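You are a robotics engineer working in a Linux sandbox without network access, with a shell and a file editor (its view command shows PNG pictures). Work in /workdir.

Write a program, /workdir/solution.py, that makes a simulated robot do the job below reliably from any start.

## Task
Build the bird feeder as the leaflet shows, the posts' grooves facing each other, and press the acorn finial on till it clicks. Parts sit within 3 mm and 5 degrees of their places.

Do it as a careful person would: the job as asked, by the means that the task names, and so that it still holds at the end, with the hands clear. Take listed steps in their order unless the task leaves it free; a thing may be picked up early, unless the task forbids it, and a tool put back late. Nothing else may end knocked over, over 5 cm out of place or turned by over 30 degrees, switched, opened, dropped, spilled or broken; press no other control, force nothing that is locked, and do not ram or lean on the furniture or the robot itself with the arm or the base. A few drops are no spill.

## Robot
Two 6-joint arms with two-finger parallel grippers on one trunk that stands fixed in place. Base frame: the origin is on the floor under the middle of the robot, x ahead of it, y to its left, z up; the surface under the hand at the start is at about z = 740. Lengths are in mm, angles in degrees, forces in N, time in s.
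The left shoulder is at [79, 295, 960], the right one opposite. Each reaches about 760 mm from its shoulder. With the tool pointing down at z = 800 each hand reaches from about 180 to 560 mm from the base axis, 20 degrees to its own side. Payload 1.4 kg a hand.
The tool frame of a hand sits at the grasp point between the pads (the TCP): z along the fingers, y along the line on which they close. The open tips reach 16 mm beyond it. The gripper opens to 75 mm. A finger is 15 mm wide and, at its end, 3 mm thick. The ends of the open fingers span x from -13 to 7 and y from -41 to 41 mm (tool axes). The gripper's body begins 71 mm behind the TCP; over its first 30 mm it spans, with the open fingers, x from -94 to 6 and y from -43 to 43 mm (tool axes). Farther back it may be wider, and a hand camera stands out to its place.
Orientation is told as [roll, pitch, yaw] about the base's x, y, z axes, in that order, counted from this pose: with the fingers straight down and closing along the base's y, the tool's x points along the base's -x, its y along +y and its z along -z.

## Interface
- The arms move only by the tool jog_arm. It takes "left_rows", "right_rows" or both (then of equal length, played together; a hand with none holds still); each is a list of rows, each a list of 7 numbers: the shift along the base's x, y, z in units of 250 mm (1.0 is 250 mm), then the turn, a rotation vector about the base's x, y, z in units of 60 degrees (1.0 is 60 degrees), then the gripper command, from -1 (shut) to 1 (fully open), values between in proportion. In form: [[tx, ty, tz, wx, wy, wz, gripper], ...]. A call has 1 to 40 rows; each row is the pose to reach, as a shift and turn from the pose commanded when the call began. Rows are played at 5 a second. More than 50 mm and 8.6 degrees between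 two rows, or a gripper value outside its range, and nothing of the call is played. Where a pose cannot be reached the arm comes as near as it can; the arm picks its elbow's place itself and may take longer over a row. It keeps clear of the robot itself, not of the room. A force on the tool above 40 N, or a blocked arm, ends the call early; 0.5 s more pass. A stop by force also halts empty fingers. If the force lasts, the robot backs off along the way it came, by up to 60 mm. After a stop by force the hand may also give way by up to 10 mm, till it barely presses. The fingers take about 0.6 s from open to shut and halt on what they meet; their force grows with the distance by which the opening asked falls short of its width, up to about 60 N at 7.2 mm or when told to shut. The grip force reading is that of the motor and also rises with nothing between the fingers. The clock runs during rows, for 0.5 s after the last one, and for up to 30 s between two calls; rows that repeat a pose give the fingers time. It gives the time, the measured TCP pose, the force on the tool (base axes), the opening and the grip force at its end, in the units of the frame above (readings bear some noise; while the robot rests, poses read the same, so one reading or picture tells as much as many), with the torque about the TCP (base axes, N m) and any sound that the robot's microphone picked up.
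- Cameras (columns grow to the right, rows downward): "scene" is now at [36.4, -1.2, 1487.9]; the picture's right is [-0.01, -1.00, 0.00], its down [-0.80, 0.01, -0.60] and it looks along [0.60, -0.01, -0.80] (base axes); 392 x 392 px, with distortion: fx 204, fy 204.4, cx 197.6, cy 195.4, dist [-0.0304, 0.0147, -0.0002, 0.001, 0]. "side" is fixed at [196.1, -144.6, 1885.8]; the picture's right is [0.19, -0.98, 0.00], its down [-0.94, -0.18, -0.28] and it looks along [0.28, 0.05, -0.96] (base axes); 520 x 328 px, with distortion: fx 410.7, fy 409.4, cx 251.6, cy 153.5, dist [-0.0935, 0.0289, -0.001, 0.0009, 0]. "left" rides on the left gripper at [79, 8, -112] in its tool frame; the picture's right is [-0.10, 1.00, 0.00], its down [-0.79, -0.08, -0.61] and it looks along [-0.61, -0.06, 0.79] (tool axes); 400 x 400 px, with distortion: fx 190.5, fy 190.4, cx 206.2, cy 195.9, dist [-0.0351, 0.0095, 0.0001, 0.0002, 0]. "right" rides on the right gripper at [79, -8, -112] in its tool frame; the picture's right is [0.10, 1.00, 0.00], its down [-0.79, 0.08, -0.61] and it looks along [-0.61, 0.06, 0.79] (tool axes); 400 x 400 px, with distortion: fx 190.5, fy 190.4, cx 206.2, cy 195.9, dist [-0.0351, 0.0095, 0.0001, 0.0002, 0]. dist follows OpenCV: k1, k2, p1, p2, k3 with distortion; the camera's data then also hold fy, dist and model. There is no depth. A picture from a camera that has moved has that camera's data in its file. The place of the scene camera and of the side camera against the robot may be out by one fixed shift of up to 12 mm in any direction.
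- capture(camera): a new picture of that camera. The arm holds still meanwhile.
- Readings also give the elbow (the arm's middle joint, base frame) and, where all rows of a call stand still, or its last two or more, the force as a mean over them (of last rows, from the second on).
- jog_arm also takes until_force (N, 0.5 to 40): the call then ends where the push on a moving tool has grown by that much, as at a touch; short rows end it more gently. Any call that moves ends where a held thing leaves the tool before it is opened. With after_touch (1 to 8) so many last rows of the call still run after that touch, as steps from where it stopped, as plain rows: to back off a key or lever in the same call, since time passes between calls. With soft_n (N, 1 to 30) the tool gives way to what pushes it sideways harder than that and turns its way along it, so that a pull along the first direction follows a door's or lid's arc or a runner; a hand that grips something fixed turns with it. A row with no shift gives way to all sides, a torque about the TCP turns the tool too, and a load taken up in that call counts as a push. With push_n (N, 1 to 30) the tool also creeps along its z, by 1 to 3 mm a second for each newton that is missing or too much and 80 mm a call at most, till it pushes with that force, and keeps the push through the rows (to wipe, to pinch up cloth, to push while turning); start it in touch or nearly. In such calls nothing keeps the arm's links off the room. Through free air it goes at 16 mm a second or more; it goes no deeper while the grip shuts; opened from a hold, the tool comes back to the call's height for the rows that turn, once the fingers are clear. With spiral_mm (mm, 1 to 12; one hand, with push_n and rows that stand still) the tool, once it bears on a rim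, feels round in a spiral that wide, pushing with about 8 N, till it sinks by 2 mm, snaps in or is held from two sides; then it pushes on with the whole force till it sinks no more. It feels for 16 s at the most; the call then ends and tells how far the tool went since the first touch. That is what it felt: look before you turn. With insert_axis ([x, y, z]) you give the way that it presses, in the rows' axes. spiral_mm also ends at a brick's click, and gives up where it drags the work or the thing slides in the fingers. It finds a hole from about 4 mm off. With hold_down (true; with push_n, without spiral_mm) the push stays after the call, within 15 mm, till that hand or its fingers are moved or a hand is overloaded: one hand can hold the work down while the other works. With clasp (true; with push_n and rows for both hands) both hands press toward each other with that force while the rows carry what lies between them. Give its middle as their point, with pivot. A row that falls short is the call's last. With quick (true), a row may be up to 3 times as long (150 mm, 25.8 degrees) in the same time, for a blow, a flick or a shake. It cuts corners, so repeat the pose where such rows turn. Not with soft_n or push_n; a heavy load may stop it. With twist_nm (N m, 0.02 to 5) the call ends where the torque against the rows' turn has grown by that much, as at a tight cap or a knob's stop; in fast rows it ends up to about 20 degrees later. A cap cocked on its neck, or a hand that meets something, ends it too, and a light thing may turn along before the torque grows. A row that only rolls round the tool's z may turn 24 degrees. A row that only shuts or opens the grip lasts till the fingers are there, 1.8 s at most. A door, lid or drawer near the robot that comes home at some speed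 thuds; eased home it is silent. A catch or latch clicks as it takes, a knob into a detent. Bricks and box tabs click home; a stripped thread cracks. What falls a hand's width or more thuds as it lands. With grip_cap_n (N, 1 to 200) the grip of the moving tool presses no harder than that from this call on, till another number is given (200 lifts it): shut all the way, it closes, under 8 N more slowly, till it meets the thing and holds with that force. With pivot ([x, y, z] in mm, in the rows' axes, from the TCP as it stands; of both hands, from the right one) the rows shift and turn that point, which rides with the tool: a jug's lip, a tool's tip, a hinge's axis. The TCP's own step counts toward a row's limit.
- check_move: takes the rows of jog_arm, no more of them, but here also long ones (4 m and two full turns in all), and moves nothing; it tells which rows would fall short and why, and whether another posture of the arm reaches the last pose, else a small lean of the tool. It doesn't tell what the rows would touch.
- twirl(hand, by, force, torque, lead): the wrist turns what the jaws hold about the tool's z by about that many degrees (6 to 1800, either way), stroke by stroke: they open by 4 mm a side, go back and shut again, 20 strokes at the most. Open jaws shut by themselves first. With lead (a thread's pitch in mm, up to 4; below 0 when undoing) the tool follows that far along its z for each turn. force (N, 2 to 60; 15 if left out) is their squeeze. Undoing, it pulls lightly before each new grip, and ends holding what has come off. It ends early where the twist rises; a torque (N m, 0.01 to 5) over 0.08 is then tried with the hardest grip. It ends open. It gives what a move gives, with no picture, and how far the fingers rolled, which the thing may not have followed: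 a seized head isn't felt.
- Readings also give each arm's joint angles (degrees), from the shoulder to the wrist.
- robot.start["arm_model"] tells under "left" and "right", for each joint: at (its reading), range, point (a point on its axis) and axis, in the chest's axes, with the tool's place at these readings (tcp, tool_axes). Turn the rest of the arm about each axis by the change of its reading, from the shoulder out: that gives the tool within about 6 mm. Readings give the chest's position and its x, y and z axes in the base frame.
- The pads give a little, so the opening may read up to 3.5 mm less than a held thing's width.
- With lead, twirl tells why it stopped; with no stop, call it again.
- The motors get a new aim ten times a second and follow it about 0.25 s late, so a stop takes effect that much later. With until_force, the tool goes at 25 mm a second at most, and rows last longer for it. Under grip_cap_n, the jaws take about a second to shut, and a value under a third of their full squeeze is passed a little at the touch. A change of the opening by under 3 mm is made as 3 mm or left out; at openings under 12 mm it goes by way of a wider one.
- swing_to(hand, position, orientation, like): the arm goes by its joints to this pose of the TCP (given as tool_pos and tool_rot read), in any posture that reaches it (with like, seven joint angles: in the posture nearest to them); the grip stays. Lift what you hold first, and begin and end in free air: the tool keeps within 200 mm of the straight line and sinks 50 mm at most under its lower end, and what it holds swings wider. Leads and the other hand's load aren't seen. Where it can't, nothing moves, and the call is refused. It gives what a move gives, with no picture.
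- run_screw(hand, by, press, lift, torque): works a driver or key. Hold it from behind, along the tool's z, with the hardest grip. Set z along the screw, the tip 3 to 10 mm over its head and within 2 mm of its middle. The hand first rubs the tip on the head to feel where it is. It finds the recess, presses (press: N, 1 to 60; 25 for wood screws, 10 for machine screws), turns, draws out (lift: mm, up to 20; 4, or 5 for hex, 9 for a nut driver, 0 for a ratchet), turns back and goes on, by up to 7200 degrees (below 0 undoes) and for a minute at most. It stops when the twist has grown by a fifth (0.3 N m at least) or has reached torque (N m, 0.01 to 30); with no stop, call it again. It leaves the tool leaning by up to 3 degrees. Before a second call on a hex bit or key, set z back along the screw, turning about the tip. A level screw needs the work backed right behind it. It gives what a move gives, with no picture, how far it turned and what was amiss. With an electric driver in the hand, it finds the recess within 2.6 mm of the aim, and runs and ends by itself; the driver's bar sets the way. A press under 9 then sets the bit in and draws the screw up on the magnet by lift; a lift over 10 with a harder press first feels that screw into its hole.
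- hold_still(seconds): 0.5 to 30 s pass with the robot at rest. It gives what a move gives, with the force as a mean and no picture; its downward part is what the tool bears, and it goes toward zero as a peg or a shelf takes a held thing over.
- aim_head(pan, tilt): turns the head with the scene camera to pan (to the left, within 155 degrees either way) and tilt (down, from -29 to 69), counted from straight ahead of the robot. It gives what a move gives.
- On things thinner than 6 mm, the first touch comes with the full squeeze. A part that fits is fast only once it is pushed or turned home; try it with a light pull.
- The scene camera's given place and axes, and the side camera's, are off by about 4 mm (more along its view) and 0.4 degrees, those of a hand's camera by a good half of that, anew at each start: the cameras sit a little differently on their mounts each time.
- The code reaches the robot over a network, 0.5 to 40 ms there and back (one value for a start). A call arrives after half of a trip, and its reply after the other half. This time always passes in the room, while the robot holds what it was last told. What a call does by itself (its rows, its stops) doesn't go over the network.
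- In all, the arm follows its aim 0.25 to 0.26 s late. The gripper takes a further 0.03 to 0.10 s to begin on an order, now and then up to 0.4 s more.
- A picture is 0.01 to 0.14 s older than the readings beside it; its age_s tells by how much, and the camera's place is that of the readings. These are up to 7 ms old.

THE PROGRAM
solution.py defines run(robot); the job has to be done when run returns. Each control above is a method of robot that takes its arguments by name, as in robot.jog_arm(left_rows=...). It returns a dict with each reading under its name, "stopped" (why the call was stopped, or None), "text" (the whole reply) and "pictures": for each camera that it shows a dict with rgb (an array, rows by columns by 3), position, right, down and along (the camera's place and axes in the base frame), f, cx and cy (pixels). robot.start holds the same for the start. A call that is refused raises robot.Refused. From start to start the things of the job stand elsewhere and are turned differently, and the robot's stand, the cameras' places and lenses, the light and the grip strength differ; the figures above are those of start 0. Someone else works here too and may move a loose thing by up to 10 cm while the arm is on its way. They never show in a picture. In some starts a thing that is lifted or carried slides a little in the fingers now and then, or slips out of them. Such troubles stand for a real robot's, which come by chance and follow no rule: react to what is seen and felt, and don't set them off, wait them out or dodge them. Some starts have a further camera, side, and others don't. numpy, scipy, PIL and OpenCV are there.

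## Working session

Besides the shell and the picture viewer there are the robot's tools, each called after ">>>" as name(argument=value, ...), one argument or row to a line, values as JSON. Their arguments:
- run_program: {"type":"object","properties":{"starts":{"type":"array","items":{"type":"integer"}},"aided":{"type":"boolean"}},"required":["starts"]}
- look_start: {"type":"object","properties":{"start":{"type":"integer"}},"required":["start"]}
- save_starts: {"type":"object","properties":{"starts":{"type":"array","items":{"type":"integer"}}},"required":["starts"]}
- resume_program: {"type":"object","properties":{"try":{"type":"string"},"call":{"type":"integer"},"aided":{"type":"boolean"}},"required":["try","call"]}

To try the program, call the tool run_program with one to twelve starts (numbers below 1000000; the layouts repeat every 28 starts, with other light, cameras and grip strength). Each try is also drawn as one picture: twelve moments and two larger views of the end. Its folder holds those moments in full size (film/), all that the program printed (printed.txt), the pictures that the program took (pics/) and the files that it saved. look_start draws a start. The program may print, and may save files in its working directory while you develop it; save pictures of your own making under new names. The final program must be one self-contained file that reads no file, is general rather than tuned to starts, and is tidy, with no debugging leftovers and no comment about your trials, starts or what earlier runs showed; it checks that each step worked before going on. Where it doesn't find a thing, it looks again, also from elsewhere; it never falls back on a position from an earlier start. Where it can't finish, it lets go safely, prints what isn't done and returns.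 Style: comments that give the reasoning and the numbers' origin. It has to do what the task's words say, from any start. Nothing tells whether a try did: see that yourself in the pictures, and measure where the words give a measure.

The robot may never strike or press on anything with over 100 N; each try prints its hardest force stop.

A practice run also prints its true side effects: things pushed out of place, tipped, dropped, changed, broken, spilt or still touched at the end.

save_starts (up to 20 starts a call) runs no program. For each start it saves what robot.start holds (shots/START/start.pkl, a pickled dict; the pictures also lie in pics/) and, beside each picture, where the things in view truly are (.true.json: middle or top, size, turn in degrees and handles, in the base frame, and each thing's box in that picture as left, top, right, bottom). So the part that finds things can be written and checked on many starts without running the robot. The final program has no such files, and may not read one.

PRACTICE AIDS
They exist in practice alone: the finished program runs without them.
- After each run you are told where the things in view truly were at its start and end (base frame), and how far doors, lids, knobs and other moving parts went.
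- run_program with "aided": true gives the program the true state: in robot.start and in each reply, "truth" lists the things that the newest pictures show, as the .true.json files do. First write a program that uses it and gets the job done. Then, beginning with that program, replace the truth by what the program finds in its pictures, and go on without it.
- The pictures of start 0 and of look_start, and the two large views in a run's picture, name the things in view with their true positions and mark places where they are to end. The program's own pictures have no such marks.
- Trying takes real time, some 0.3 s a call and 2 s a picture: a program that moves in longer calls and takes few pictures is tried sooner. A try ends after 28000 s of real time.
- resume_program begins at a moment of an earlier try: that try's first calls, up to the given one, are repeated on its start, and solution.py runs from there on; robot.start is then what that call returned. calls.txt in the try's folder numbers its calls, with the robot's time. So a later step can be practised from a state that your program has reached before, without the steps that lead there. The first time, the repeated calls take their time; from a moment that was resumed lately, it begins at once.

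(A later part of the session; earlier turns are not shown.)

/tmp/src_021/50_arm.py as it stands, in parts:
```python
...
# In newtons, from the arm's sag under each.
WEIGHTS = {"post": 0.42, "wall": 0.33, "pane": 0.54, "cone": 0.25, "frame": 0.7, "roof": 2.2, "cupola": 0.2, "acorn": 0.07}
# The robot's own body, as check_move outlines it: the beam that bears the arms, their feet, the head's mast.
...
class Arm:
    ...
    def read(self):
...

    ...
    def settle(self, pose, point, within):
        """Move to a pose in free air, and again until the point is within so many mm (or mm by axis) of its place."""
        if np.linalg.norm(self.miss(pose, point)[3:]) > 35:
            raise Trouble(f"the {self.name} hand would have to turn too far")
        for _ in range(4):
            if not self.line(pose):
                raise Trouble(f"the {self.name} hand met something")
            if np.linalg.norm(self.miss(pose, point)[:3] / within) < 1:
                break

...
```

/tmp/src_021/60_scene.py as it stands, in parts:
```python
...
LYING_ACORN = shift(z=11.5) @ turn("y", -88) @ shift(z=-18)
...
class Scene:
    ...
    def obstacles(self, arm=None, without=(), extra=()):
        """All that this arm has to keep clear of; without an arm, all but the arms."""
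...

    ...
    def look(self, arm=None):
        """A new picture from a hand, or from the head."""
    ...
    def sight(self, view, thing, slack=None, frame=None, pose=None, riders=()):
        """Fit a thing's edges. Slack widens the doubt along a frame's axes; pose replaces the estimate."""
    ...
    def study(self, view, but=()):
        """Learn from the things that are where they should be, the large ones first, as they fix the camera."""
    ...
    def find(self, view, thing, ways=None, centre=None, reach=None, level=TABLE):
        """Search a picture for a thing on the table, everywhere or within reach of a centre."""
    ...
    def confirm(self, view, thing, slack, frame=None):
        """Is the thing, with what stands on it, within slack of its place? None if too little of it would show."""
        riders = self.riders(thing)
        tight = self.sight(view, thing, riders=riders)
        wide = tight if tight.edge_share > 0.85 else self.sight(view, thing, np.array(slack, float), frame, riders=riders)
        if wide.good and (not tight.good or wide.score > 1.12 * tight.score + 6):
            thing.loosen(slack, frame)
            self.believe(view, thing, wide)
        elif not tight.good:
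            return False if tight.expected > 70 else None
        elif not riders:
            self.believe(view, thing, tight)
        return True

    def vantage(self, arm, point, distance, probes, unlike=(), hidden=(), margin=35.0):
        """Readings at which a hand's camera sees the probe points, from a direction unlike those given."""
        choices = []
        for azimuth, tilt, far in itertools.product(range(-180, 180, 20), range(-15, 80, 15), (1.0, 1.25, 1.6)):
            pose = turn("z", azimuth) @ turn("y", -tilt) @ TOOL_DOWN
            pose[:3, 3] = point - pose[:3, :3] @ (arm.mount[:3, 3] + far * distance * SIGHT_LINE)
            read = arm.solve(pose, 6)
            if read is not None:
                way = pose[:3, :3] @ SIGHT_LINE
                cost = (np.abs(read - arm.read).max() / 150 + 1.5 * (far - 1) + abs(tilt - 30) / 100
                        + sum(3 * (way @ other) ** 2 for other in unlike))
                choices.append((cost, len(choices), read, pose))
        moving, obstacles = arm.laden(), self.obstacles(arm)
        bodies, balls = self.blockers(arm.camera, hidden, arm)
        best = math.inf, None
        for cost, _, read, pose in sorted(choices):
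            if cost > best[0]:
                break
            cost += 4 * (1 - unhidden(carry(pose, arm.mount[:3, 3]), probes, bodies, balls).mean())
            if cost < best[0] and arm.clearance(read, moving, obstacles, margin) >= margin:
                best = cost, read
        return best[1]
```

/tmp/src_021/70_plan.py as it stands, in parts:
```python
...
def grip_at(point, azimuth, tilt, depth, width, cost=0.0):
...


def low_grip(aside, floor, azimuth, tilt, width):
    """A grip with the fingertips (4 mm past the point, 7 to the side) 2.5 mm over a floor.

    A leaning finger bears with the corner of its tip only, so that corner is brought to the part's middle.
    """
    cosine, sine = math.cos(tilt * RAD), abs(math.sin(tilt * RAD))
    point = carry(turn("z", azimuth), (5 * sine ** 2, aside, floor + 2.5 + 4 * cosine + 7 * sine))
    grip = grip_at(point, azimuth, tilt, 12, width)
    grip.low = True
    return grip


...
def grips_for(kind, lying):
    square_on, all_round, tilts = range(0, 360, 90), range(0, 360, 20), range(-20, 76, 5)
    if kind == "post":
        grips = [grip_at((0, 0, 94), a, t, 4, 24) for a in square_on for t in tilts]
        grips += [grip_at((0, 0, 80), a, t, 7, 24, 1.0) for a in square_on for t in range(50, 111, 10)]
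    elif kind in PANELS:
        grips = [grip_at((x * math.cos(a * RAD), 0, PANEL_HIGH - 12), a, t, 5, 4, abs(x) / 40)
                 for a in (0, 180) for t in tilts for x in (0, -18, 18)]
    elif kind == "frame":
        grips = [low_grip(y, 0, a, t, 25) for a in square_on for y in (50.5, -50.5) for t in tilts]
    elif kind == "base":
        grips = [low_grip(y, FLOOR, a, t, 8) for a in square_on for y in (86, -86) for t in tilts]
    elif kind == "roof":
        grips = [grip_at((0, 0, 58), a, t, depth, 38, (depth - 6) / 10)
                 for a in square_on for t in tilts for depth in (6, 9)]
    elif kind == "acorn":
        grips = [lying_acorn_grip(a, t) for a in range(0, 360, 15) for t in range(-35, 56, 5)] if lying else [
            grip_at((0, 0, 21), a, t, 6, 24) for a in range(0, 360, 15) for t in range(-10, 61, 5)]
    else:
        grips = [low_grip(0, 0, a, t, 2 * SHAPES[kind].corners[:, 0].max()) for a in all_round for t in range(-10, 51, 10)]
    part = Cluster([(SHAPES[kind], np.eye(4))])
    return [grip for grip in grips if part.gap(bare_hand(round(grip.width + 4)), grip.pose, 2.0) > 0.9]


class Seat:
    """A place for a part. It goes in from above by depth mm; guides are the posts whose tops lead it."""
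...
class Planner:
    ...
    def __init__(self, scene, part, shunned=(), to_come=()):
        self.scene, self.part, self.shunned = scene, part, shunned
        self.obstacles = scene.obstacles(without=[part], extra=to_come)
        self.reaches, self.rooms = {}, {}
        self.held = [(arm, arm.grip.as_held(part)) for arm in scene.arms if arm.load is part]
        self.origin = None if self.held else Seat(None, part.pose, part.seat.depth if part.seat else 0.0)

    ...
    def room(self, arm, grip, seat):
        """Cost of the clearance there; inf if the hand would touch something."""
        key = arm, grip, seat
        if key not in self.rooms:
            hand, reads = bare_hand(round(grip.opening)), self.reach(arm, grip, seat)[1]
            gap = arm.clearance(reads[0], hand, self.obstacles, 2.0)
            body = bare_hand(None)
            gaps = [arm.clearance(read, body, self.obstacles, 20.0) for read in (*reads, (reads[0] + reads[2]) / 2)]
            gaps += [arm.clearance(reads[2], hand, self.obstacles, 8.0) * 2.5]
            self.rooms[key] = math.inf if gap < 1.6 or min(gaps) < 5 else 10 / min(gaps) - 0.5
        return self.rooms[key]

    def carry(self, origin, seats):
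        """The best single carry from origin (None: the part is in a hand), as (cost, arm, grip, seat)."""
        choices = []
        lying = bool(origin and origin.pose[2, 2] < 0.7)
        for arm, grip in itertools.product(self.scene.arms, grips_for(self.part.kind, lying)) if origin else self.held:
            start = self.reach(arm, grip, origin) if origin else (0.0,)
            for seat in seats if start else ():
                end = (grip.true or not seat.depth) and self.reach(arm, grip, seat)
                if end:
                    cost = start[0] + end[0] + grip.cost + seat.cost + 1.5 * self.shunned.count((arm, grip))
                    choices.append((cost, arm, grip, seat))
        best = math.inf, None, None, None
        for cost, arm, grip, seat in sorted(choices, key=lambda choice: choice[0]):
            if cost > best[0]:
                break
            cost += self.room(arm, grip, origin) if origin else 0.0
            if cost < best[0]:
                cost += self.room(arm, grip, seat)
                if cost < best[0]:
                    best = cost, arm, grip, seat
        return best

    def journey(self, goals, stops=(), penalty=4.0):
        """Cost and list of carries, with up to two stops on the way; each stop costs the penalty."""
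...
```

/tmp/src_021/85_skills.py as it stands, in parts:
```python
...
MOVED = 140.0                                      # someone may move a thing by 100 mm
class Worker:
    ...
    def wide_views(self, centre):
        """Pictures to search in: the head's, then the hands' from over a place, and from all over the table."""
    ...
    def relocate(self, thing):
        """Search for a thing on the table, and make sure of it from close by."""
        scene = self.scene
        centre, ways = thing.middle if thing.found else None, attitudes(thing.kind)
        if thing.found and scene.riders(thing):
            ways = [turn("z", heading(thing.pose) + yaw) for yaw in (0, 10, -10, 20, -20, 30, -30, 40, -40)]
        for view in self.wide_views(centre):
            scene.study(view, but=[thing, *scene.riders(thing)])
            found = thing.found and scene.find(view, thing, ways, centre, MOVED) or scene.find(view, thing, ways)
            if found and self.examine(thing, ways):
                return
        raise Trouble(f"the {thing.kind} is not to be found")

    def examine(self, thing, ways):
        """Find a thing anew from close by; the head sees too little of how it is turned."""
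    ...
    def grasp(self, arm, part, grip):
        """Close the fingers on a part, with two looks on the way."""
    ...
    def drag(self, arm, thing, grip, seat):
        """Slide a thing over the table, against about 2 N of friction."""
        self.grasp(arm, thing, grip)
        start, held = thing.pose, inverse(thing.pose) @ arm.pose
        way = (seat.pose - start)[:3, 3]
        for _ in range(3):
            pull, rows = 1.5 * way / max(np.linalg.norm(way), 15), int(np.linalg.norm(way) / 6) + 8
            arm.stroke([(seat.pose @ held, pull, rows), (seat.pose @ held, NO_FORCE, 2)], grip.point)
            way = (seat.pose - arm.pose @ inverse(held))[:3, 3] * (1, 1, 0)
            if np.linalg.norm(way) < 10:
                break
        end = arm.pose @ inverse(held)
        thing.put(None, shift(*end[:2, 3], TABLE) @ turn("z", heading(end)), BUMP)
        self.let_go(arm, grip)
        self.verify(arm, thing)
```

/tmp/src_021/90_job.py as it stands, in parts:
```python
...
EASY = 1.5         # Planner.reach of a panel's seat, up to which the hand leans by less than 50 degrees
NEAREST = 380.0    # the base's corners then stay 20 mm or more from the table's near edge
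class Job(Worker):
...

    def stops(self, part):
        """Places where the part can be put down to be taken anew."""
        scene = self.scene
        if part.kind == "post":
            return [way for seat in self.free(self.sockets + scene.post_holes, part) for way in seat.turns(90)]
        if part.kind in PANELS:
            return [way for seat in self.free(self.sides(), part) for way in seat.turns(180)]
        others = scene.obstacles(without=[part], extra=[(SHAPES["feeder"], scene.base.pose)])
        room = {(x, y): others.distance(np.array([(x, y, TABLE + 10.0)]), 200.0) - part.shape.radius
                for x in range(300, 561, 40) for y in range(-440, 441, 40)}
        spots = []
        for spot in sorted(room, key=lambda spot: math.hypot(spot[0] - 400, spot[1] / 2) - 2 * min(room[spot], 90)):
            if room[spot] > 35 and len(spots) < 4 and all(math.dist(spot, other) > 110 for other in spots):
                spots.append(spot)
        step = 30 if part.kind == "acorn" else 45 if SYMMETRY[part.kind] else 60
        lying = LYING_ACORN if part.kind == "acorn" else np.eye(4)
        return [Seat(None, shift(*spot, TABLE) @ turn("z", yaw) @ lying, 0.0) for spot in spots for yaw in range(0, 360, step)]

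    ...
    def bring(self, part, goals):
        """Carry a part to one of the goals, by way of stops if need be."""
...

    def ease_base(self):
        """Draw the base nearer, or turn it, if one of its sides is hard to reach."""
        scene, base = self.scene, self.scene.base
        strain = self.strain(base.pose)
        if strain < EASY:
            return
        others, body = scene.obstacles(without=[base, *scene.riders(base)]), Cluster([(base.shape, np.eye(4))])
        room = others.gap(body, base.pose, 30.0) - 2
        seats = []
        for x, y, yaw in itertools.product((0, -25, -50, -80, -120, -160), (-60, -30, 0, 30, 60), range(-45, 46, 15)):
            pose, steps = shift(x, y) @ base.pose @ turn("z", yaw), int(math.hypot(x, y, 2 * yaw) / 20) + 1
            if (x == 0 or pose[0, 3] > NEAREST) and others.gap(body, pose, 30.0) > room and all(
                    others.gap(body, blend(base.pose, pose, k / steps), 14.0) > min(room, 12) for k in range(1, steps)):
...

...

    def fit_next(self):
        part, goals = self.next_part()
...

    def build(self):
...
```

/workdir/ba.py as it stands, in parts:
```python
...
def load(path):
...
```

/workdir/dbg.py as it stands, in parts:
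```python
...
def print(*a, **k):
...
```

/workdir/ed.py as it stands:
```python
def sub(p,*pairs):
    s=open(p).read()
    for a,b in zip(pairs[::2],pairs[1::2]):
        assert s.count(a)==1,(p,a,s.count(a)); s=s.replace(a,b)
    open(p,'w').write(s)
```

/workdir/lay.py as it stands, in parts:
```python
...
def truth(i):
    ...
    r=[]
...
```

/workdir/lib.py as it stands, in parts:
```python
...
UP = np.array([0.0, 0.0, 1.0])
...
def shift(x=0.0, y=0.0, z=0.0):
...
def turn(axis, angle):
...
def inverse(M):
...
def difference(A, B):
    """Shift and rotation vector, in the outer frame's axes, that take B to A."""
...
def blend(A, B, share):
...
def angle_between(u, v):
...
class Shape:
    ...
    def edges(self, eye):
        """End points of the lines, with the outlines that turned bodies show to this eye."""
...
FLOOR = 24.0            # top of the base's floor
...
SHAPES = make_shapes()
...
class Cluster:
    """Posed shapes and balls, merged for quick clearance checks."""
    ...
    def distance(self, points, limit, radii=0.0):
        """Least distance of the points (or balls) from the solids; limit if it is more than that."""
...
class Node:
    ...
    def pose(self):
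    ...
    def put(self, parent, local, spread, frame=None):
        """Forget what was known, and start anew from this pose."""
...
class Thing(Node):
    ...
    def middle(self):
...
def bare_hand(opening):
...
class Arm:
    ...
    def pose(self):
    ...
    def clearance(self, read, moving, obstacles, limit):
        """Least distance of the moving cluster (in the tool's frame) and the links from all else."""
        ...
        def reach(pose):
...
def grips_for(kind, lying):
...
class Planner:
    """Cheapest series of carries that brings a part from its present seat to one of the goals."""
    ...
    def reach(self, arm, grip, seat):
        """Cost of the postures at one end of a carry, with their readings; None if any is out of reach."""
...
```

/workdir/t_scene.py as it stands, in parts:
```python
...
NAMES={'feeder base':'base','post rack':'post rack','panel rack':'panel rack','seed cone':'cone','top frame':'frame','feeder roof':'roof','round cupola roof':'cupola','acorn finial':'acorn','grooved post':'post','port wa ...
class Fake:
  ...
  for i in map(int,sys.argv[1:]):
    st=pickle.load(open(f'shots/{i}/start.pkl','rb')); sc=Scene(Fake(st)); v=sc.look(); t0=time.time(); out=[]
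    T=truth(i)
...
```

```bash
cd /workdir && cat src/20_shapes.py; python3 show.py 021_start15 88 -s 2 -b 0,0,400,400 >/dev/null; cp v/a.png v/b.png; python3 show.py 021_start9 44-45 -s 2 -b 0,0,400,400 >/dev/null
```

```text
# ---------------------------------------------------------------------------
# Shapes. Each is a union of convex solids (for sight lines and clearances)
# with the edges that a camera sees of it. The origin is the middle of the
# underside. Sizes were measured by fitting these edges to close-up pictures.
# ---------------------------------------------------------------------------

MOST_FACES = 14


def square(half, z, half_y=None, at=(0, 0)):
    return np.array([(at[0] + half * i, at[1] + (half_y or half) * j, z) for i, j in CORNERS], float)


def circle(radius, z, count, at=(0, 0)):
    angles = np.arange(count) * 2 * math.pi / count
    return np.stack([at[0] + radius * np.cos(angles), at[1] + radius * np.sin(angles), np.full(count, z)], 1)


class Shape:
    def __init__(self, colour):
        self.colour = colour
        self.lines = np.zeros((0, 2, 3))
        self.lathes = []
        self.planes = np.zeros((0, MOST_FACES, 4))
        self.hulls, self.colours = [], []

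    def solid(self, points, colour=None):
        faces = np.unique(ConvexHull(points).equations.round(4), axis=0)
        padded = np.tile([0.0, 0.0, 0.0, -1e4], (1, MOST_FACES, 1))
        padded[0, :len(faces)] = faces
        self.planes = np.concatenate([self.planes, padded])
        self.hulls.append(np.array(points, float))
        self.colours.append(colour or self.colour)
        self.corners = np.concatenate(self.hulls)
        self.centre = (self.corners.min(0) + self.corners.max(0)) / 2
        self.radius = np.linalg.norm(self.corners - self.centre, axis=1).max()
        return self

    def box(self, half, low, high, half_y=None, at=(0, 0)):
        return self.solid(np.vstack([square(half, low, half_y, at), square(half, high, half_y, at)]))

    def fence(self, inner, outer, low, high):
        """Four bars round a square opening."""
        middle, half = (inner + outer) / 2, (outer - inner) / 2
        for sign in (1, -1):
            self.box(half, low, high, outer, (sign * middle, 0)).box(outer, low, high, half, (0, sign * middle))
        return self.wires(square(outer, low), square(outer, high)).wires(square(inner, low), square(inner, high))

    def loop(self, points):
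        self.lines = np.concatenate([self.lines, np.stack([np.roll(points, 1, 0), points], 1)])
        return self

    def wires(self, lower, upper):
        self.lines = np.concatenate([self.lines, np.stack([lower, upper], 1)])
        self.loop(lower).loop(upper)
        self.lines = self.lines[np.sort(np.unique(self.lines, axis=0, return_index=True)[1])]
        return self

    def prism(self, lower, upper, colour=None):
        return self.wires(lower, upper).solid(np.vstack([lower, upper]), colour)

    def lathe(self, profile, creases=(), colour=None):
        """A turned body from (radius, height) pairs; creases are the pairs that show as a line."""
        self.lathes.append((np.array([(0, profile[0][1]), *profile, (0, profile[-1][1])], float), creases))
        for lower, upper in zip(profile, profile[1:]):
            self.solid(np.vstack([circle(*lower, 12), circle(*upper, 12)]), colour)
        return self

    def edges(self, eye):
        """End points of the lines, with the outlines that turned bodies show to this eye."""
        found = [self.lines]
        away, bearing = math.hypot(eye[0], eye[1]) + 1e-6, math.atan2(eye[1], eye[0])
        count = 20
        between = (np.arange(count) + 0.5) * 2 * math.pi / count
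        for profile, creases in self.lathes:
            outward, upward = np.diff(profile[:, 1]), -np.diff(profile[:, 0])
            above = upward * (eye[2] - profile[:-1, 1])
            for k in np.flatnonzero(outward):
                cosine = (profile[k, 0] - above[k] / outward[k]) / away
                if abs(cosine) < 1:
                    found.append([[(r * math.cos(a), r * math.sin(a), z) for r, z in profile[k:k + 2]]
                                  for a in (bearing + math.acos(cosine), bearing - math.acos(cosine))])
            facing = outward[:, None] * (away * np.cos(between - bearing) - profile[:-1, :1]) + above[:, None] > 0
            for k in range(1, len(profile) - 1):
                ring = circle(profile[k, 0] / math.cos(math.pi / count) ** 0.67, profile[k, 1], count)
                shown = (facing[k - 1] != facing[k]) | (facing[k] & (k - 1 in creases))
                found.append(np.stack([ring, np.roll(ring, -1, 0)], 1)[shown])
        return np.concatenate(found)

    def heights(self, points):
        """Height of each point over each face of each solid."""
        flat = self.planes.reshape(-1, 4)
        return (points @ flat[:, :3].T + flat[:, 3]).reshape(len(points), -1, MOST_FACES)

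    def entries(self, eye, points, swell=0.0):
        """Share of the way from the eye to each point at which it enters each solid (inf: never)."""
        start, end = self.heights(eye[None]) - swell, self.heights(points) - swell
        with np.errstate(divide="ignore", invalid="ignore"):
            crossing = start / (start - end)
        enter = np.where(start > 0, np.where(end > 0, 2.0, crossing), 0.0).max(2)
        leave = np.where((start <= 0) & (end > 0), crossing, 1.0).min(2)
        return np.where(enter < leave, enter, np.inf)

    def skin(self):
        """Points along the solids' edges, the closer together the smaller the shape."""
        points, spacing = [self.corners], 4 + self.radius / 12
        for hull in self.hulls:
            lower, upper = np.split(hull, 2)
            for a, b in ((lower, upper), (lower, np.roll(lower, 1, 0)), (upper, np.roll(upper, 1, 0))):
                count = int(np.linalg.norm(a - b, axis=1).max() / spacing) + 1
                points += [a + (b - a) * k / count for k in range(1, count)]
        points = np.concatenate(points)
        return points[np.unique((points / (spacing / 3)).round(), axis=0, return_index=True)[1]]


TABLE = 740.0           # height of the table, from the task
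FLOOR = 24.0            # top of the base's floor
SOCKET = 50.0           # the sockets lie this far from the base's middle, both ways
TENON = 16.0            # length of a post's tenon
POST_BODY = 100.0       # from the tenon's shoulder to the pin's foot
FRAME_THICK = 12.0
ROOF_PLUG = 8.0         # the part of the roof that sinks into the frame
ROOF_BLOCK = (47.0, 66.0)
ROOF_PIN_TOP = 94.0
CUPOLA_HIGH = 18.0
PANEL_HALF, PANEL_HIGH = 42.3, 98.0
RACK_SLOTS = (-90.0, -30.0, 30.0, 90.0)
PANELS = ("wall", "wall", "pane", "pane")
SIDES = [turn("z", 90 * k) @ shift(0, SOCKET, FLOOR) for k in range(4)]


def make_shapes():
    base = Shape("oak").box(90, 0, FLOOR).fence(82, 90, 0, 32).loop(square(82, FLOOR))
    base.lathe([(5, FLOOR), (5, 34.5), (3.7, 36)], creases=(0,))
    for i, j in CORNERS:
        base.loop(square(7.4, FLOOR, at=(i * SOCKET, j * SOCKET)))

    # The grooves are on the post's +x and +y faces.
    top = TENON + POST_BODY
    section = [(12, 12), (2.6, 12), (2.6, 7), (-2.6, 7), (-2.6, 12), (-12, 12), (-12, -12), (12, -12),
               (12, -2.6), (7, -2.6), (7, 2.6), (12, 2.6)]
    post = Shape("cedar").box(12, TENON, top).wires(*(np.array([(x, y, z) for x, y in section]) for z in (TENON, top)))
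    post.prism(square(7, 0), square(7, TENON)).lathe([(4, top), (4, 125.5), (2.8, 127)])

    frame = Shape("cedar").fence(38, 63, 0, FRAME_THICK)
    for i, j in CORNERS:
        frame.loop(circle(4.8, FRAME_THICK, 12, (i * SOCKET, j * SOCKET)))

    low, high = ROOF_BLOCK
    roof = Shape("green").prism(square(80, ROOF_PLUG), square(80, 14)).prism(square(80, 14), square(19, low))
    roof.prism(square(19, low), square(19, high), "pale").box(37, 0, ROOF_PLUG)
    roof.lathe([(4, high), (4, 92.5), (2.8, ROOF_PIN_TOP)], creases=(0,), colour="cedar")

    slab = square(PANEL_HALF, 0, 2), square(PANEL_HALF, PANEL_HIGH, 2)
    return {
        "base": base, "post": post, "frame": frame, "roof": roof,
        "wall": Shape("pale").prism(*slab),
        "pane": Shape("glass").prism(*slab),
        "cone": Shape("pale").lathe([(24, 0), (24, 14), (4, 36)], creases=(0, 1)),
        "cupola": Shape("green").lathe([(28, 0), (28, 9), (6, CUPOLA_HIGH)], creases=(0, 1))
                                .loop(circle(4.4, CUPOLA_HIGH, 12)),
        "acorn": Shape("red").lathe([(11, 0), (11, 10), (8.4, 13), (12, 20), (11.3, 26), (2, 36)], creases=(0,)),
        "feeder": Shape("cedar").box(63, 0, 136).box(80, 136, 150).box(45, 150, 212),
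        "post rack": Shape("pale").prism(square(120, 0, 30), square(120, 26, 30)),
        "panel rack": Shape("pale").prism(square(120, 0, 55), square(120, 28, 55)),
        "leaflet": Shape("paper").prism(square(96, 0, 210), square(1, 265, 210, (38, 0))),
    }


SHAPES = make_shapes()


def make_finger(sign):
    """One finger in the tool's axes with its pad at y = 0, as the other hand's camera shows it."""
    # Per height z: the rear edge's x, and the thickness at the front and at the rear.
    cuts = ((16, -5, 3, 3), (0, -21, 7, 11), (-22, -44, 13, 22), (-55, -90, 22, 46))
    rings = [np.array([(7, 0, z), (7, sign * front, z), (x, sign * rear, z), (x, 0, z)], float)
             for z, x, front, rear in cuts]
    finger = Shape("dark")
    for lower, upper in zip(rings, rings[1:]):
        finger.solid(np.vstack([lower, upper]))
    return finger


FINGERS = {sign: make_finger(sign) for sign in (1, -1)}
GRIPPER_BODY = Shape("dark").box(52, -88, -50, 52, (-44, 0)).box(29, -170, -88, 29, (-44, 0))
# A 22 mm cube, pitched like its view and 8 mm to one side, on a boom; with 2 mm to spare.
HAND_CAMERA = Shape("dark").box(45, -130, -110, 10, (29, 0)).solid(
    carry(shift(85, 0, -120) @ turn("y", -38), np.vstack([square(13, -13, 22), square(13, 13, 22)])))


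class Cluster:
    """Posed shapes and balls, merged for quick clearance checks."""

    def __init__(self, members, balls=()):
        hulls = [carry(pose, hull) for shape, pose in members for hull in shape.hulls]
        self.planes = np.concatenate([shape.planes @ inverse(pose) for shape, pose in members])
        self.low, self.high = np.array([hull.min(0) for hull in hulls]), np.array([hull.max(0) for hull in hulls])
        self.skin = np.concatenate([carry(pose, shape.skin) for shape, pose in members])
        self.balls = np.reshape(balls, (-1, 4))

    def distance(self, points, limit, radii=0.0):
        """Least distance of the points (or balls) from the solids; limit if it is more than that."""
        radii = np.broadcast_to(radii, len(points))
        reach = (limit + radii)[:, None]
        inside = np.flatnonzero(((points + reach > self.low.min(0)) & (points - reach < self.high.max(0))).all(1))
        if not len(inside):
            return limit
        upper, lower = (points + reach)[inside], (points - reach)[inside]
        solids = np.flatnonzero(((upper.max(0) > self.low) & (lower.min(0) < self.high)).all(1))
        i, j = np.nonzero(((upper[:, None] > self.low[solids]) & (lower[:, None] < self.high[solids])).all(2))
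        if not len(i):
            return limit
        planes, i = self.planes[solids[j]], inside[i]
        heights = np.einsum("nfk,nk->nf", planes[..., :3], points[i]) + planes[..., 3]
        return min(limit, (heights.max(1) - radii[i]).min())

    def gap(self, other, pose, limit):
        """Clearance from another cluster that stands at this pose in this one's frame."""
        back = inverse(pose)
        gap = min(self.distance(carry(pose, other.skin), limit), other.distance(carry(back, self.skin), limit))
        return other.distance(carry(back, self.balls[:, :3]), gap, self.balls[:, 3]) if len(self.balls) else gap
```

View /workdir/v/a.png

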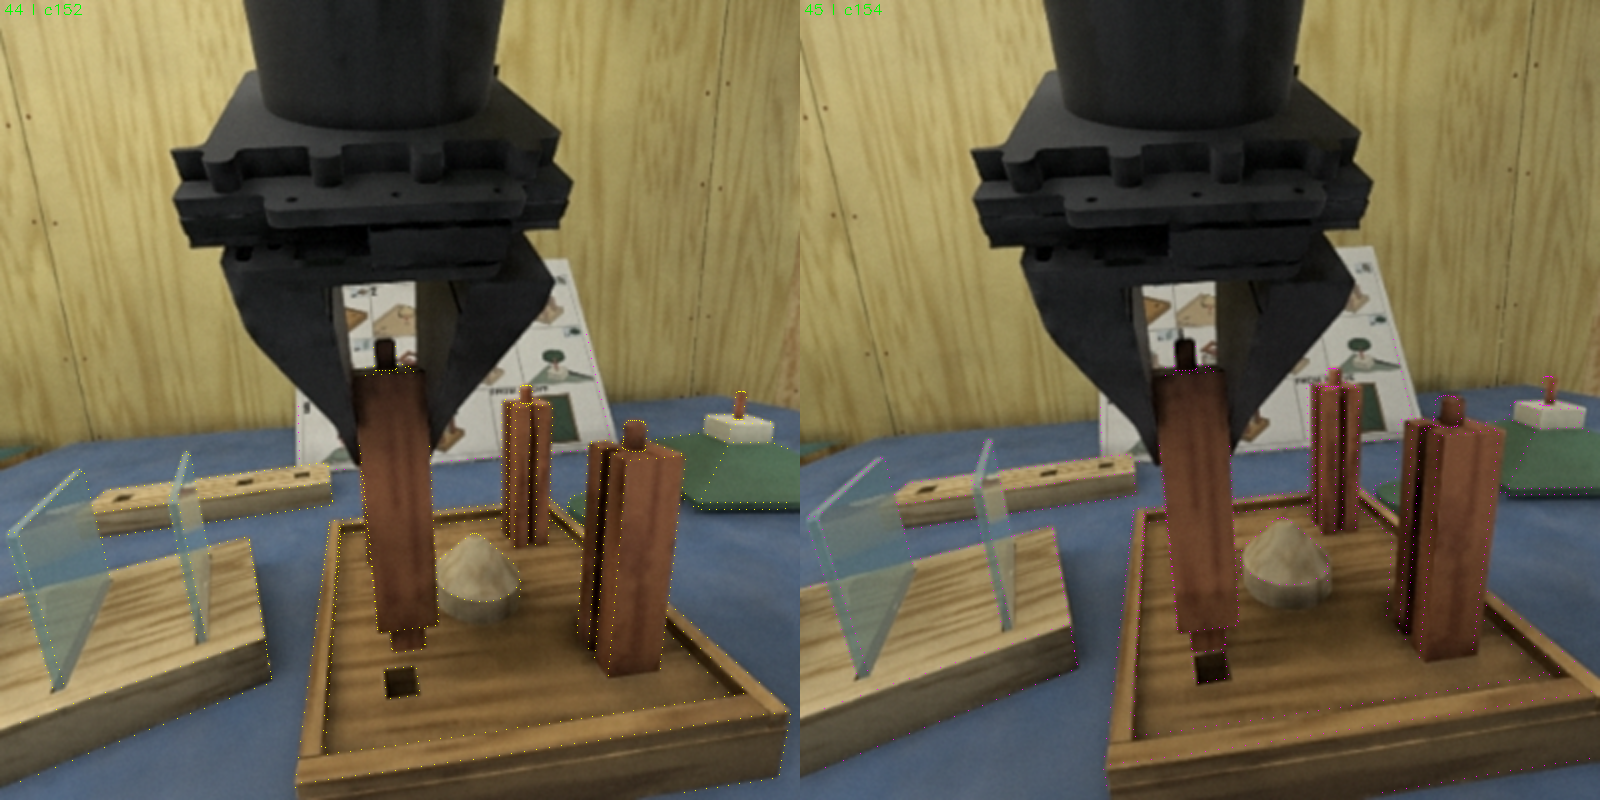

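View /workdir/v/b.png

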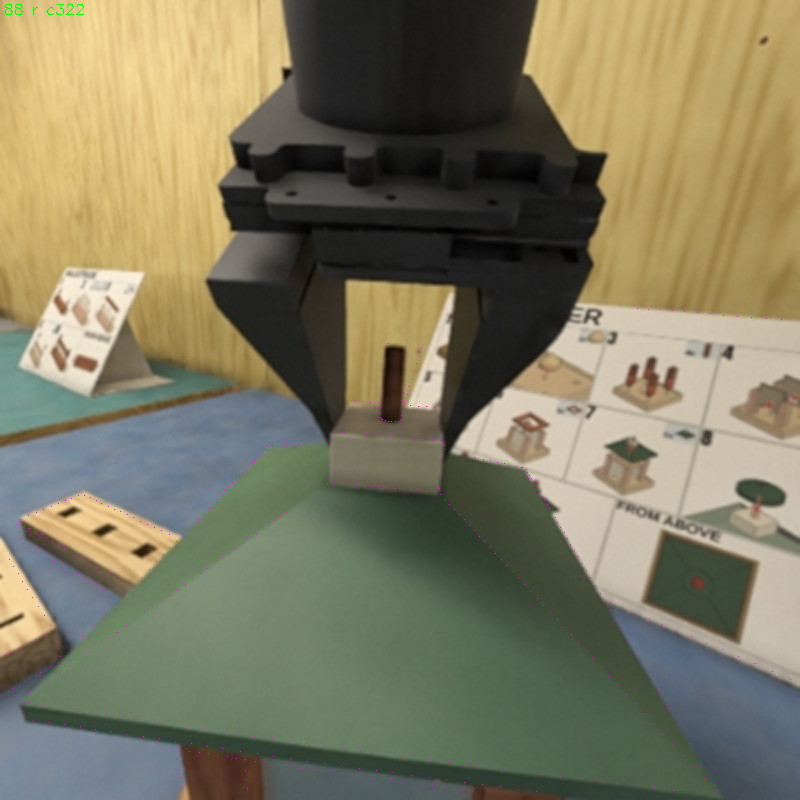

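```bash
cd /workdir && python3 - <<'E'
from ed import sub
sub('src/60_scene.py',
'''        wide = tight if tight.edge_share > 0.85 else self.sight(view, thing, np.array(slack, float), frame, riders=riders)
''','''        sure = tight.good and tight.edge_share > 0.85
        wide = tight if sure else self.sight(view, thing, np.array(slack, float), frame, riders=riders)
''',
'''            return False if tight.expected > 70 else None
''','''            # Deep shade may spoil the colours, but not the edges.
            return False if tight.expected > 70 and tight.edge_share < 0.8 else None
''')
E
./build.sh dbg.py prog.py; cat > t_why.py <<'E'
from ld import *
import collections
def why(job, part, show=True):
    p=Planner(job.scene,part); lying=p.origin.pose[2,2]<0.7; res=[]
    for arm in job.scene.arms:
        for g in grips_for(part.kind,lying):
            r=p.reach(arm,g,p.origin)
            if r:
                reads=r[1]; hand=bare_hand(round(g.opening)); pose=p.origin.pose@g.pose
                gaps=[arm.clearance(reads[0],hand,p.obstacles,20),arm.clearance(reads[0],bare_hand(None),p.obstacles,20),arm.clearance(reads[1],bare_hand(None),p.obstacles,20),arm.clearance(reads[2],hand,p.obstacles,20)]
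                res.append((min(gaps[0]*3,*gaps[1:]),arm.name,round(angle_between(pose[:3,2],-UP)),round(math.degrees(math.atan2(pose[1,2],pose[0,2]))),round(g.width),np.array(gaps),round(r[0],1)))
    res.sort(key=lambda r:-r[0]); print(len(res))
    for r in res[:8]: print(r[1:])
if __name__=='__main__':
    c,job=pickle.load(open(sys.argv[1],'rb')); sc=job.scene; part=getattr(sc,sys.argv[2]); print(part.middle, sc.base.middle); why(job,part)
E
python3 t_why.py runs/021_start1/tr_325.pkl acorn
```

```text
[537.52 -60.23 751.5 ] [417.24 -63.36 758.14]
163
('right', 15, 54, 36, array([ -4.99,  -3.26,  -6.51, -15.13]), np.float64(0.8))
('right', 20, 54, 36, array([ -5.26,  -2.06,  -5.16, -16.32]), np.float64(0.5))
('right', 5, 99, 35, array([-5.55,  0.33,  2.33, -9.76]), np.float64(0.9))
('right', 15, 99, 35, array([-5.74,  4.14,  3.89, -7.29]), np.float64(0.7))
('right', 40, 99, 35, array([ -5.92,  -4.19, -14.67,  -9.76]), np.float64(1.3))
('right', 10, 99, 35, array([-5.98,  2.52,  2.74, -9.75]), np.float64(0.7))
('right', 35, 99, 35, array([ -6.  ,  -4.76, -17.12,  -9.76]), np.float64(1.1))
('right', 25, 54, 36, array([ -5.49,  -4.83,  -7.03, -18.22]), np.float64(0.5))
```

```bash
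cd /workdir && ls runs | tr '\n' ' '; grep -h -i -E "!!" runs/01[3-9]*/log.txt runs/02*/log.txt | cut -c1-200 | grep -v "heard: snap" | awk '{$1="";$2="";print}' | sort | uniq -c | sort -rn | head -20; grep -n -B6 -A3 "left the" runs/013_start12/log.txt | sed -E 's/ +/ /g' | cut -c1-220 | head -40; python3 lay.py 2>/dev/null | head -3; python3 - <<'E'
from lay import truth
for i in (22,27):
    print(i,[(t['name'][-9:],[round(x) for x in t['centre'][:2]],round(t['yaw'])) for t in truth(i) if not any(k in t['name'] for k in ('pane ','wall'))])
E
```

```text
003_start9 004_start0 005_start26 006_start0 007_start0 008_start0 009_start0 010_start0 011_start0 012_start0 012_start1 012_start2 012_start3 013_start12 013_start2 013_start5 013_start7 014_start0 015_start7 016_start7 017_start7 018_start7 019_start0 019_start15 019_start22 019_start27 019_start3 019_start4 020_start27 021_start1 021_start14 021_start15 021_start6 021_start8 021_start9      17   !! None ['every row is in reach']
      3   !! None ["left hand would fall short: row 1, 2, 3, 4, 5, 6, 7, 8, 9, 10, 11, 12, 13, 14, 15, 16, 17, 18, 19, 20, 21, 22, 23, 24, 25, 26, 27, 28, 29, 30, 31, 32, 33, 34, 35, 36, 37, 38,
      2   !! None ['left hand out of reach, approached as far as the arm can: row 1 (row 1: joint 4 at its end (1 is at the shoulder); short by 30.0 mm and 8.0 degrees)']
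      2   !! None ["left hand would fall short: row 1, 2, 3, 4, 5, 6, 7, 8, 9, 10, 11, 12, 13, 14, 15, 16, 17, 18, 19, 20, 21, 22, 23, 24, 25, 26, 27, 28, 29 (row 1: the arm would meet the robot'
      1   !! stopped in row 4 (right hand): the held thing left the tool; the commanded pose is now the measured one ['stopped in row 4 (right hand): the held thing left the tool; the commanded p
      1   !! None ['right hand would fall short: row 7, 8, 9, 10, 11, 13, 14, 15, 16, 17, 19, 20, 21, 22, 23, 24, 25, 26, 27 (row 7: the arm would meet the other arm; short by 70.0 mm and 3.0 deg
      1   !! None ['right hand would fall short: row 6, 16, 17, 24, 25, 26, 27, 28, 29, 30, 31, 32, 33, 34, 35, 36 (row 6: the arm would meet the other arm; short by 3.0 mm and 0.0 degrees; anoth
      1   !! None ['right hand would fall short: row 5, 6, 7, 10, 30, 31, 32, 33, 34, 35, 36, 37, 38, 39, 40 (row 5: the arm would meet the other arm; short by 28.0 mm and 6.0 degrees; no clear p
      1   !! None ['right hand would fall short: row 5, 33, 34, 36, 37, 38, 39 (row 5: joint 5 at its end (1 is at the shoulder); short by 41.0 mm and 7.0 degrees; another posture of the arm reac
      1   !! None ['right hand would fall short: row 38 (row 38: joint 5 at its end (1 is at the shoulder); short by 35.0 mm and 5.0 degrees; another posture of the arm reaches the last pose)']
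      1   !! None ['right hand would fall short: row 3, 4, 5, 6, 7, 8, 9, 10, 17, 18, 19, 20, 22, 23, 24, 25, 26, 27, 28, 29, 31, 32, 33, 34, 35, 36 (row 3: the arm would meet the other arm; shor
      1   !! None ['right hand would fall short: row 2, 3, 4, 5, 6, 7, 15, 16, 17, 18, 19, 20, 21, 22, 23, 24, 27 (row 2: the arm would meet the other arm; short by 54.0 mm and 6.0 degrees; anoth
      1   !! None ['right hand would fall short: row 14, 15, 16, 17, 30, 31, 32, 33, 34, 35 (row 14: joint 3 at its end (1 is at the shoulder); short by 138.0 mm and 14.0 degrees; another posture
      1   !! None ['right hand would fall short: row 13, 19, 20, 21, 22, 23, 24, 30, 31, 32, 33, 34, 35, 36, 37, 38, 39, 40 (row 13: joint 5 at its end (1 is at the shoulder); short by 27.0 mm an
      1   !! None ['right hand would fall short: row 13, 15 (row 13: joint 5 at its end (1 is at the shoulder); short by 53.0 mm and 15.0 degrees; another posture of the arm reaches the last pose
      1   !! None ['right hand would fall short: row 1, 5, 6, 26, 27 (row 1: joint 3 at its end (1 is at the shoulder); short by 88.0 mm and 17.0 degrees; another posture of the arm reaches the l
      1   !! None ['right hand would fall short: row 1, 2, 6, 7, 15, 16, 22, 25, 26, 31, 32, 33, 34, 35, 36 (row 1: joint 4 at its end (1 is at the shoulder); short by 465.0 mm and 150.0 degrees;
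      1   !! None ['right hand would fall short: row 1, 2, 5, 7, 8, 9, 10, 11, 12, 13, 14, 15, 16, 17, 18, 19, 20, 21, 22, 23, 24, 25, 26, 27, 28, 29 (row 1: the arm would meet the other arm; sho
      1   !! None ['right hand would fall short: row 1, 2, 4, 5, 6, 7, 8, 9, 10, 11, 12, 13, 14, 15, 16, 17, 18, 19, 20, 21, 22, 23, 24, 25, 26, 27, 28, 29, 30, 31, 32 (row 1: joint 6 at its end
      1   !! None ['right hand would fall short: row 1, 2, 3, 7, 8, 9, 10, 11, 12, 13, 20, 21, 22, 23, 31, 32, 33, 34, 35, 36, 37, 38 (row 1: the arm would meet the other arm; short by 40.0 mm an
526- 296 592.8 confirm frame True 1313/0.95/0.77/3 
527- 296 592.8 confirm frame True 1313/0.95/0.77/3 
528- 297 594.1 line r miss [ 0.8 -1. 0.7] 
529- 298 595.6 grip 0 gap 23.8 
530- 299 597.2 line r miss [ 0.1 0.2 -0.2] 
531- 299 597.2 SEAT frame [429.8 -14.2 864.2]
532: 300 598.5 !! stopped in row 4 (right hand): the held thing left the tool; the commanded pose is now the measured one ['stopped in row 4 (right hand): the held thing left the tool; the commanded pose is now the measu
533- 300 598.5 TROUBLE the frame is not where it was
534-Traceback (most recent call last):
535- File "solution.py", line 1902, in fit
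 0 4  483, -33,  -1| 655, 236, -88| 374, 230, -85| 563,-239,-150| 487,-485,-113| 709,-407,  60| 420,-267, -95| 623,-171, -22 set() [740.0, 776.0]
 1 4  420, -60,  -1| 497, 351, -76| 350, 260, -94| 570,  86, -31| 400,-289,   5| 678,-262,  72| 613, -87,  11| 620,   3, -60 set() [740.0, 776.0]
 2 4  376, -16, 116| 451, 257, -81| 285, 270,-107| 516,-189,  18| 326,-362,  77| 539,-450,-101| 403,-232,  15| 527,  27, -88 set() [740.0, 776.0]
22 [('eder base', [559, -67], -94), ('seed cone', [367, -186], 100), ('oved post', [566, 259], -93), ('oved post', [563, 199], -93), ('oved post', [560, 139], -93), ('oved post', [557, 79], -93), ('ndow pane', [407, 222], -3), ('ndow pane', [404, 162], -3), ('top frame', [420, -390], -75), ('eder roof', [637, -499], 140), ('pola roof', [457, -235], 14), ('rn finial', [391, -117], -50), ('anel rack', [409, 252], -93), ('post rack', [561, 169], -93)]
27 [('eder base', [490, -89], -78), ('seed cone', [396, -335], -178), ('oved post', [712, 188], -106), ('oved post', [696, 130], -106), ('oved post', [680, 72], -106), ('oved post', [663, 14], -106), ('ndow pane', [495, 157], 24), ('ndow pane', [519, 102], 24), ('top frame', [423, -468], 110), ('eder roof', [632, -377], -63), ('pola roof', [439, -252], -172), ('rn finial', [717, -121], -93), ('anel rack', [482, 184], -66)]
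```

```bash
cd /workdir && python3 - <<'E'
from ed import sub
sub('src/70_plan.py',
'''def low_grip(aside, floor, azimuth, tilt, width):''','''def low_grip(aside, floor, azimuth, tilt, width, along=0.0):''',
'''(5 * sine ** 2, aside, floor + 2.5 + 4 * cosine + 7 * sine))
    grip = grip_at(point, azimuth, tilt, 12, width)''','''(along + 5 * sine ** 2, aside, floor + 2.5 + 4 * cosine + 7 * sine))
    grip = grip_at(point, azimuth, tilt, 12, width, abs(along) / 50)''',
'''        grips = [low_grip(y, FLOOR, a, t, 8) for a in square_on for y in (86, -86) for t in tilts]
''','''        grips = [low_grip(y, FLOOR, a, t, 8, x) for a in square_on for y in (86, -86) for t in tilts for x in (0, -35, -68)]
''',
'''        self.scene, self.part, self.shunned = scene, part, shunned
        self.obstacles = scene.obstacles(without=[part], extra=to_come)
''','''        self.scene, self.part, self.shunned = scene, part, shunned
        self.riders = [(rider.shape, inverse(part.pose) @ rider.pose) for rider in scene.riders(part)]
        self.obstacles = scene.obstacles(without=[part, *scene.riders(part)], extra=to_come)
''',
'''        if key not in self.rooms:
            hand, reads = bare_hand(round(grip.opening)), self.reach(arm, grip, seat)[1]
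            gap = arm.clearance(reads[0], hand, self.obstacles, 2.0)
            body = bare_hand(None)
            gaps = [arm.clearance(read, body, self.obstacles, 20.0) for read in (*reads, (reads[0] + reads[2]) / 2)]
            gaps += [arm.clearance(reads[2], hand, self.obstacles, 8.0) * 2.5]
            self.rooms[key] = math.inf if gap < 1.6 or min(gaps) < 5 else 10 / min(gaps) - 0.5
        return self.rooms[key]
''','''        if key not in self.rooms:
            self.rooms[key] = self.room_among(self.obstacles, arm, grip, seat)
            if self.riders and self.rooms[key] < math.inf:
                riders = Cluster([(shape, seat.pose @ local) for shape, local in self.riders])
                self.rooms[key] = max(self.rooms[key], self.room_among(riders, arm, grip, seat))
        return self.rooms[key]

    def room_among(self, obstacles, arm, grip, seat):
        hand, body, reach = bare_hand(round(grip.opening)), bare_hand(None), self.reach(arm, grip, seat)
        if not reach or arm.clearance(reach[1][0], hand, obstacles, 2.0) < 1.6:
            return math.inf
        there, above, back = reach[1]
        gap = min(arm.clearance(read, body, obstacles, 20.0) for read in (there, above, back, (there + back) / 2))
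        gap = min(gap, arm.clearance(back, hand, obstacles, 8.0) * 2.5)
        return math.inf if gap < 5 else 10 / gap - 0.5
''',
'''        for arm, grip in itertools.product(self.scene.arms, grips_for(self.part.kind, lying)) if origin else self.held:
''','''        arms = [arm for arm in self.scene.arms if arm.load in (None, self.part)]
        for arm, grip in itertools.product(arms, grips_for(self.part.kind, lying)) if origin else self.held:
''')
sub('src/60_scene.py','(1.0, 1.25, 1.6)):','(1.0, 1.25, 1.6, 2.1)):')
sub('src/85_skills.py',
'''        for view in self.wide_views(centre):
            scene.study(view, but=[thing, *scene.riders(thing)])
            found = thing.found and scene.find(view, thing, ways, centre, MOVED) or scene.find(view, thing, ways)
            if found and self.examine(thing, ways):
                return
''','''        places = []
        for view in self.wide_views(centre):
            scene.study(view, but=[thing, *scene.riders(thing)])
            if thing.found and scene.find(view, thing, ways, centre, MOVED) or scene.find(view, thing, ways):
                if self.examine(thing, ways) or any(math.dist(thing.middle, place) < 10 for place in places):
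                    return
                places.append(thing.middle)
''',
'''        """Slide a thing over the table, against about 2 N of friction."""
        self.grasp(arm, thing, grip)
''','''        """Slide a thing over the table, against a friction of about half its weight."""
        friction = 0.45 * sum(WEIGHTS[member.kind] for member in (thing, *self.scene.riders(thing)))
        self.grasp(arm, thing, grip)
''',
'''pull, rows = 1.5 * way /''','''pull, rows = friction * way /''')
sub('src/50_arm.py','''WEIGHTS = {"post": 0.42, "wall": 0.33, "pane": 0.54, "cone": 0.25, "frame": 0.7, "roof": 2.2, "cupola": 0.2, "acorn": 0.07}''',
'''WEIGHTS = {"base": 3.5, "post": 0.42, "wall": 0.33, "pane": 0.54, "cone": 0.25,
           "frame": 0.7, "roof": 2.2, "cupola": 0.2, "acorn": 0.07}''')
s=open('src/90_job.py').read()
a=s.index('    def ease_base(self):'); b=s.index('    def fit_next(self):')
s=s[:a]+'''    def base_seats(self, without=()):
        """Places to which the base can be slid, the best first. They cost the effort, less the strain saved."""
        scene, base = self.scene, self.scene.base
        others, body = scene.obstacles(without=[base, *scene.riders(base), *without]), Cluster([(base.shape, np.eye(4))])
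        room, strain = others.gap(body, base.pose, 30.0) - 2, self.strain(base.pose)
        weight = 0.3 if all(panel.fitted for panel in scene.panels) else 4.0
        seats = []
        for x, y, yaw in itertools.product((40, 0, -25, -50, -80, -120, -160), (-120, -60, -30, 0, 30, 60, 120),
                                           range(-45, 46, 15)):
            pose, effort = shift(x, y) @ base.pose @ turn("z", yaw), math.hypot(x, y, 2 * yaw) / 70
            way = (blend(base.pose, pose, share) for share in np.linspace(0, 1, int(3.5 * effort) + 2)[1:-1])
            if (effort and (x >= 0 or pose[0, 3] > NEAREST) and others.gap(body, pose, 30.0) > room
                    and all(others.gap(body, step, 14.0) > min(room, 12) for step in way)):
                seats.append(Seat(None, pose, 0.0, cost=weight * (self.strain(pose) - strain) + effort))
        return sorted(seats, key=lambda seat: seat.cost)

    def slide_base(self, seats, wanted=lambda: True):
        """Slide the base to the first of the seats at which wanted() would hold. Tells whether there is one."""
        base = self.scene.base
        planner, here = Planner(self.scene, base, self.shunned), base.local
        for seat in seats:
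            _, arm, grip, _ = planner.carry(planner.origin, [seat])
            if arm and planner.room(arm, grip, Seat(None, blend(here, seat.pose, 0.5), 0.0)) < math.inf:
                base.local = seat.pose
                good, base.local = wanted(), here
                if good:
                    self.drag(arm, base, grip, seat)
                    return True
        return False

    def ease_base(self):
        """Draw the base nearer, or turn it, if one of its sides is hard to reach."""
        scene, base = self.scene, self.scene.base
        if self.strain(base.pose) < EASY:
            return
        small = scene.acorn, scene.cupola
        seats, best = self.base_seats(), self.base_seats(small)[:1]
        if best and best[0].cost + 2.5 < min([0.0] + [seat.cost for seat in seats]):
            there = Cluster([(base.shape, best[0].pose)])
            for part in small:
                if there.distance(part.middle[None], 70.0) < 70:
                    self.set_aside(part, best[0].pose)
            seats = self.base_seats()
        self.slide_base([seat for seat in seats if seat.cost < -0.5])

    def set_aside(self, part, *keep_free):
        """Lay a part in an open place, if a hand can. Tells whether it did."""
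        stops = self.stops(part, *keep_free)
        if self.journey(part, stops)[0] == math.inf:
            return False
        self.bring(part, stops)
        return True

    def fetch(self, part):
        """Take a part from behind the base now, if the feeder would later bar the way to it."""
        def ease(*to_come):
            planner = Planner(self.scene, part, to_come=[(SHAPES[kind], self.scene.base.pose) for kind in to_come])
            return planner.carry(planner.origin, [planner.origin])[0]

        if ease("feeder") > 6 and not self.set_aside(part):
            self.slide_base(self.base_seats(), lambda: ease() < 8)
            if ease("feeder") > 6:
                self.set_aside(part)

'''+s[b:]
open('src/90_job.py','w').write(s)
sub('src/90_job.py',
'''    def stops(self, part):
        """Places where the part can be put down to be taken anew."""''','''    def stops(self, part, *keep_free):
        """Places where the part can be put down to be taken anew, away from the base and from these poses of it."""''',
'''        others = scene.obstacles(without=[part], extra=[(SHAPES["feeder"], scene.base.pose)])
''','''        others = scene.obstacles(without=[part], extra=[(scene.base.shape, pose) for pose in keep_free])
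''',
'''        for _ in range(4):
            cost, legs = self.journey(part, goals)
            if cost == math.inf:
                break
''','''        for _ in range(5):
            cost, legs = self.journey(part, goals)
            if cost == math.inf:
                if self.slide_base(self.base_seats(), lambda: self.journey(part, goals)[0] < math.inf):
                    continue
                break
''')
E
cat > t_plan.py <<'E'
from t_scene import *
def truth_scene(i):
    st=pickle.load(open(f'shots/{i}/start.pkl','rb')); job=Job(Fake(st)); sc=job.scene; v=sc.look(); T=truth(i)
    sc.find(v,sc.leaflet)
    if not sc.leaflet.found: sc.leaflet.put(None,shift(880,0,740),np.zeros(6)); sc.leaflet.found=True
    for th in sc.loose[1:]:
        tr=[t for t in T if NAMES[t['name']]==th.kind]
        if tr:
            t=tr[0]; c=t['centre']
            th.put(None,shift(c[0],c[1],740)@turn('z',t['yaw'])@(LYING_ACORN if th.kind=='acorn' else np.eye(4)),np.zeros(6))
        else:
            if not sc.find(v,th): print('no rack')
    for t in sc.things[1:]: t.found=True
    return job
def dry(job,out):
    """replace the skills by their effects"""
    def drag(arm,thing,grip,seat):
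        d=difference(seat.pose,thing.pose); out.append('DRAG %s%d %d,%d,%d %.1f>%.1f'%(arm.name[0],angle_between(grip.pose[:3,2],-UP),d[0],d[1],d[5],job.strain(thing.pose),job.strain(seat.pose))); thing.put(None,seat.pose,np.zeros(6))
    def pick(arm,part,grip):
        p=Planner(job.scene,part); job.now=arm,part,grip; job.c=p.room(arm,grip,p.origin); arm.load=part; part.seat=None
    def seat(arm,seat):
        arm,part,grip=job.now; arm.load=None; p=Planner(job.scene,part); c=max(job.c,p.room(arm,grip,seat))
        out.append('%s%s %s%d%s'%('' if seat.depth else '^',part.kind[:3],arm.name[0],angle_between(grip.pose[:3,2],-UP),'!%.0f'%(10/(c+.5)) if c>.7 else ''))
        part.put(seat.parent,seat.local,np.zeros(6)); part.seat=seat if seat.depth else None
    job.drag,job.pick,job.seat=drag,pick,seat
    job.examine=lambda *a:True; job.press=job.park=job.inspect=lambda *a:None
    job.persist=lambda step,*a: step(*a)
def one(i):
    job=truth_scene(i); t0=time.time(); out=[]; dry(job,out)
    try: job.build()
    except Trouble as e: out.append('FAILED %s'%e)
    return '%d %.0fs %s'%(i,time.time()-t0,'|'.join(out))
if __name__=='__main__':
    import multiprocessing as mp
    for r in mp.Pool().imap(one,[int(a) for a in sys.argv[1:]] or range(28)): print(r,flush=True)
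E
./build.sh dbg.py prog.py; time python3 t_plan.py 22 27 1 15
```

```text
22 27s con r19|^aco r88|^cup r9|DRAG r14 -120,-30,29 3.8>1.0|pos l19|pos r14|pos l25|pos r4|pos l25|pos l19|wal l29|wal r14|wal l45|pan l34|pan l29|fra r14|roo r34|cup l39|^aco r88|aco r63
27 59s con r9|DRAG r14 -25,0,15 1.5>1.0|pos l50!6|pos r19|pos l50|pos r0|pos l54|FAILED no hand can bring the post to its place
1 3s con l19|pos l19|pos r14|pos l19|pos l19|pos l14|wal l39|wal l25|pan r34|pan l25|fra r9|roo r39|cup r39|aco l42
15 22s con r39|DRAG l29 -80,0,-15 1.7>1.2|pos l19|pos r34|pos l19|pos r25|pos l25|pos l19|wal l29|wal r34|wal l29|pan l39|pan l29|fra r25|roo r34|cup r39|^aco r88|aco r63
real	1m0.924s
user	1m55.272s
sys	0m0.215s
```

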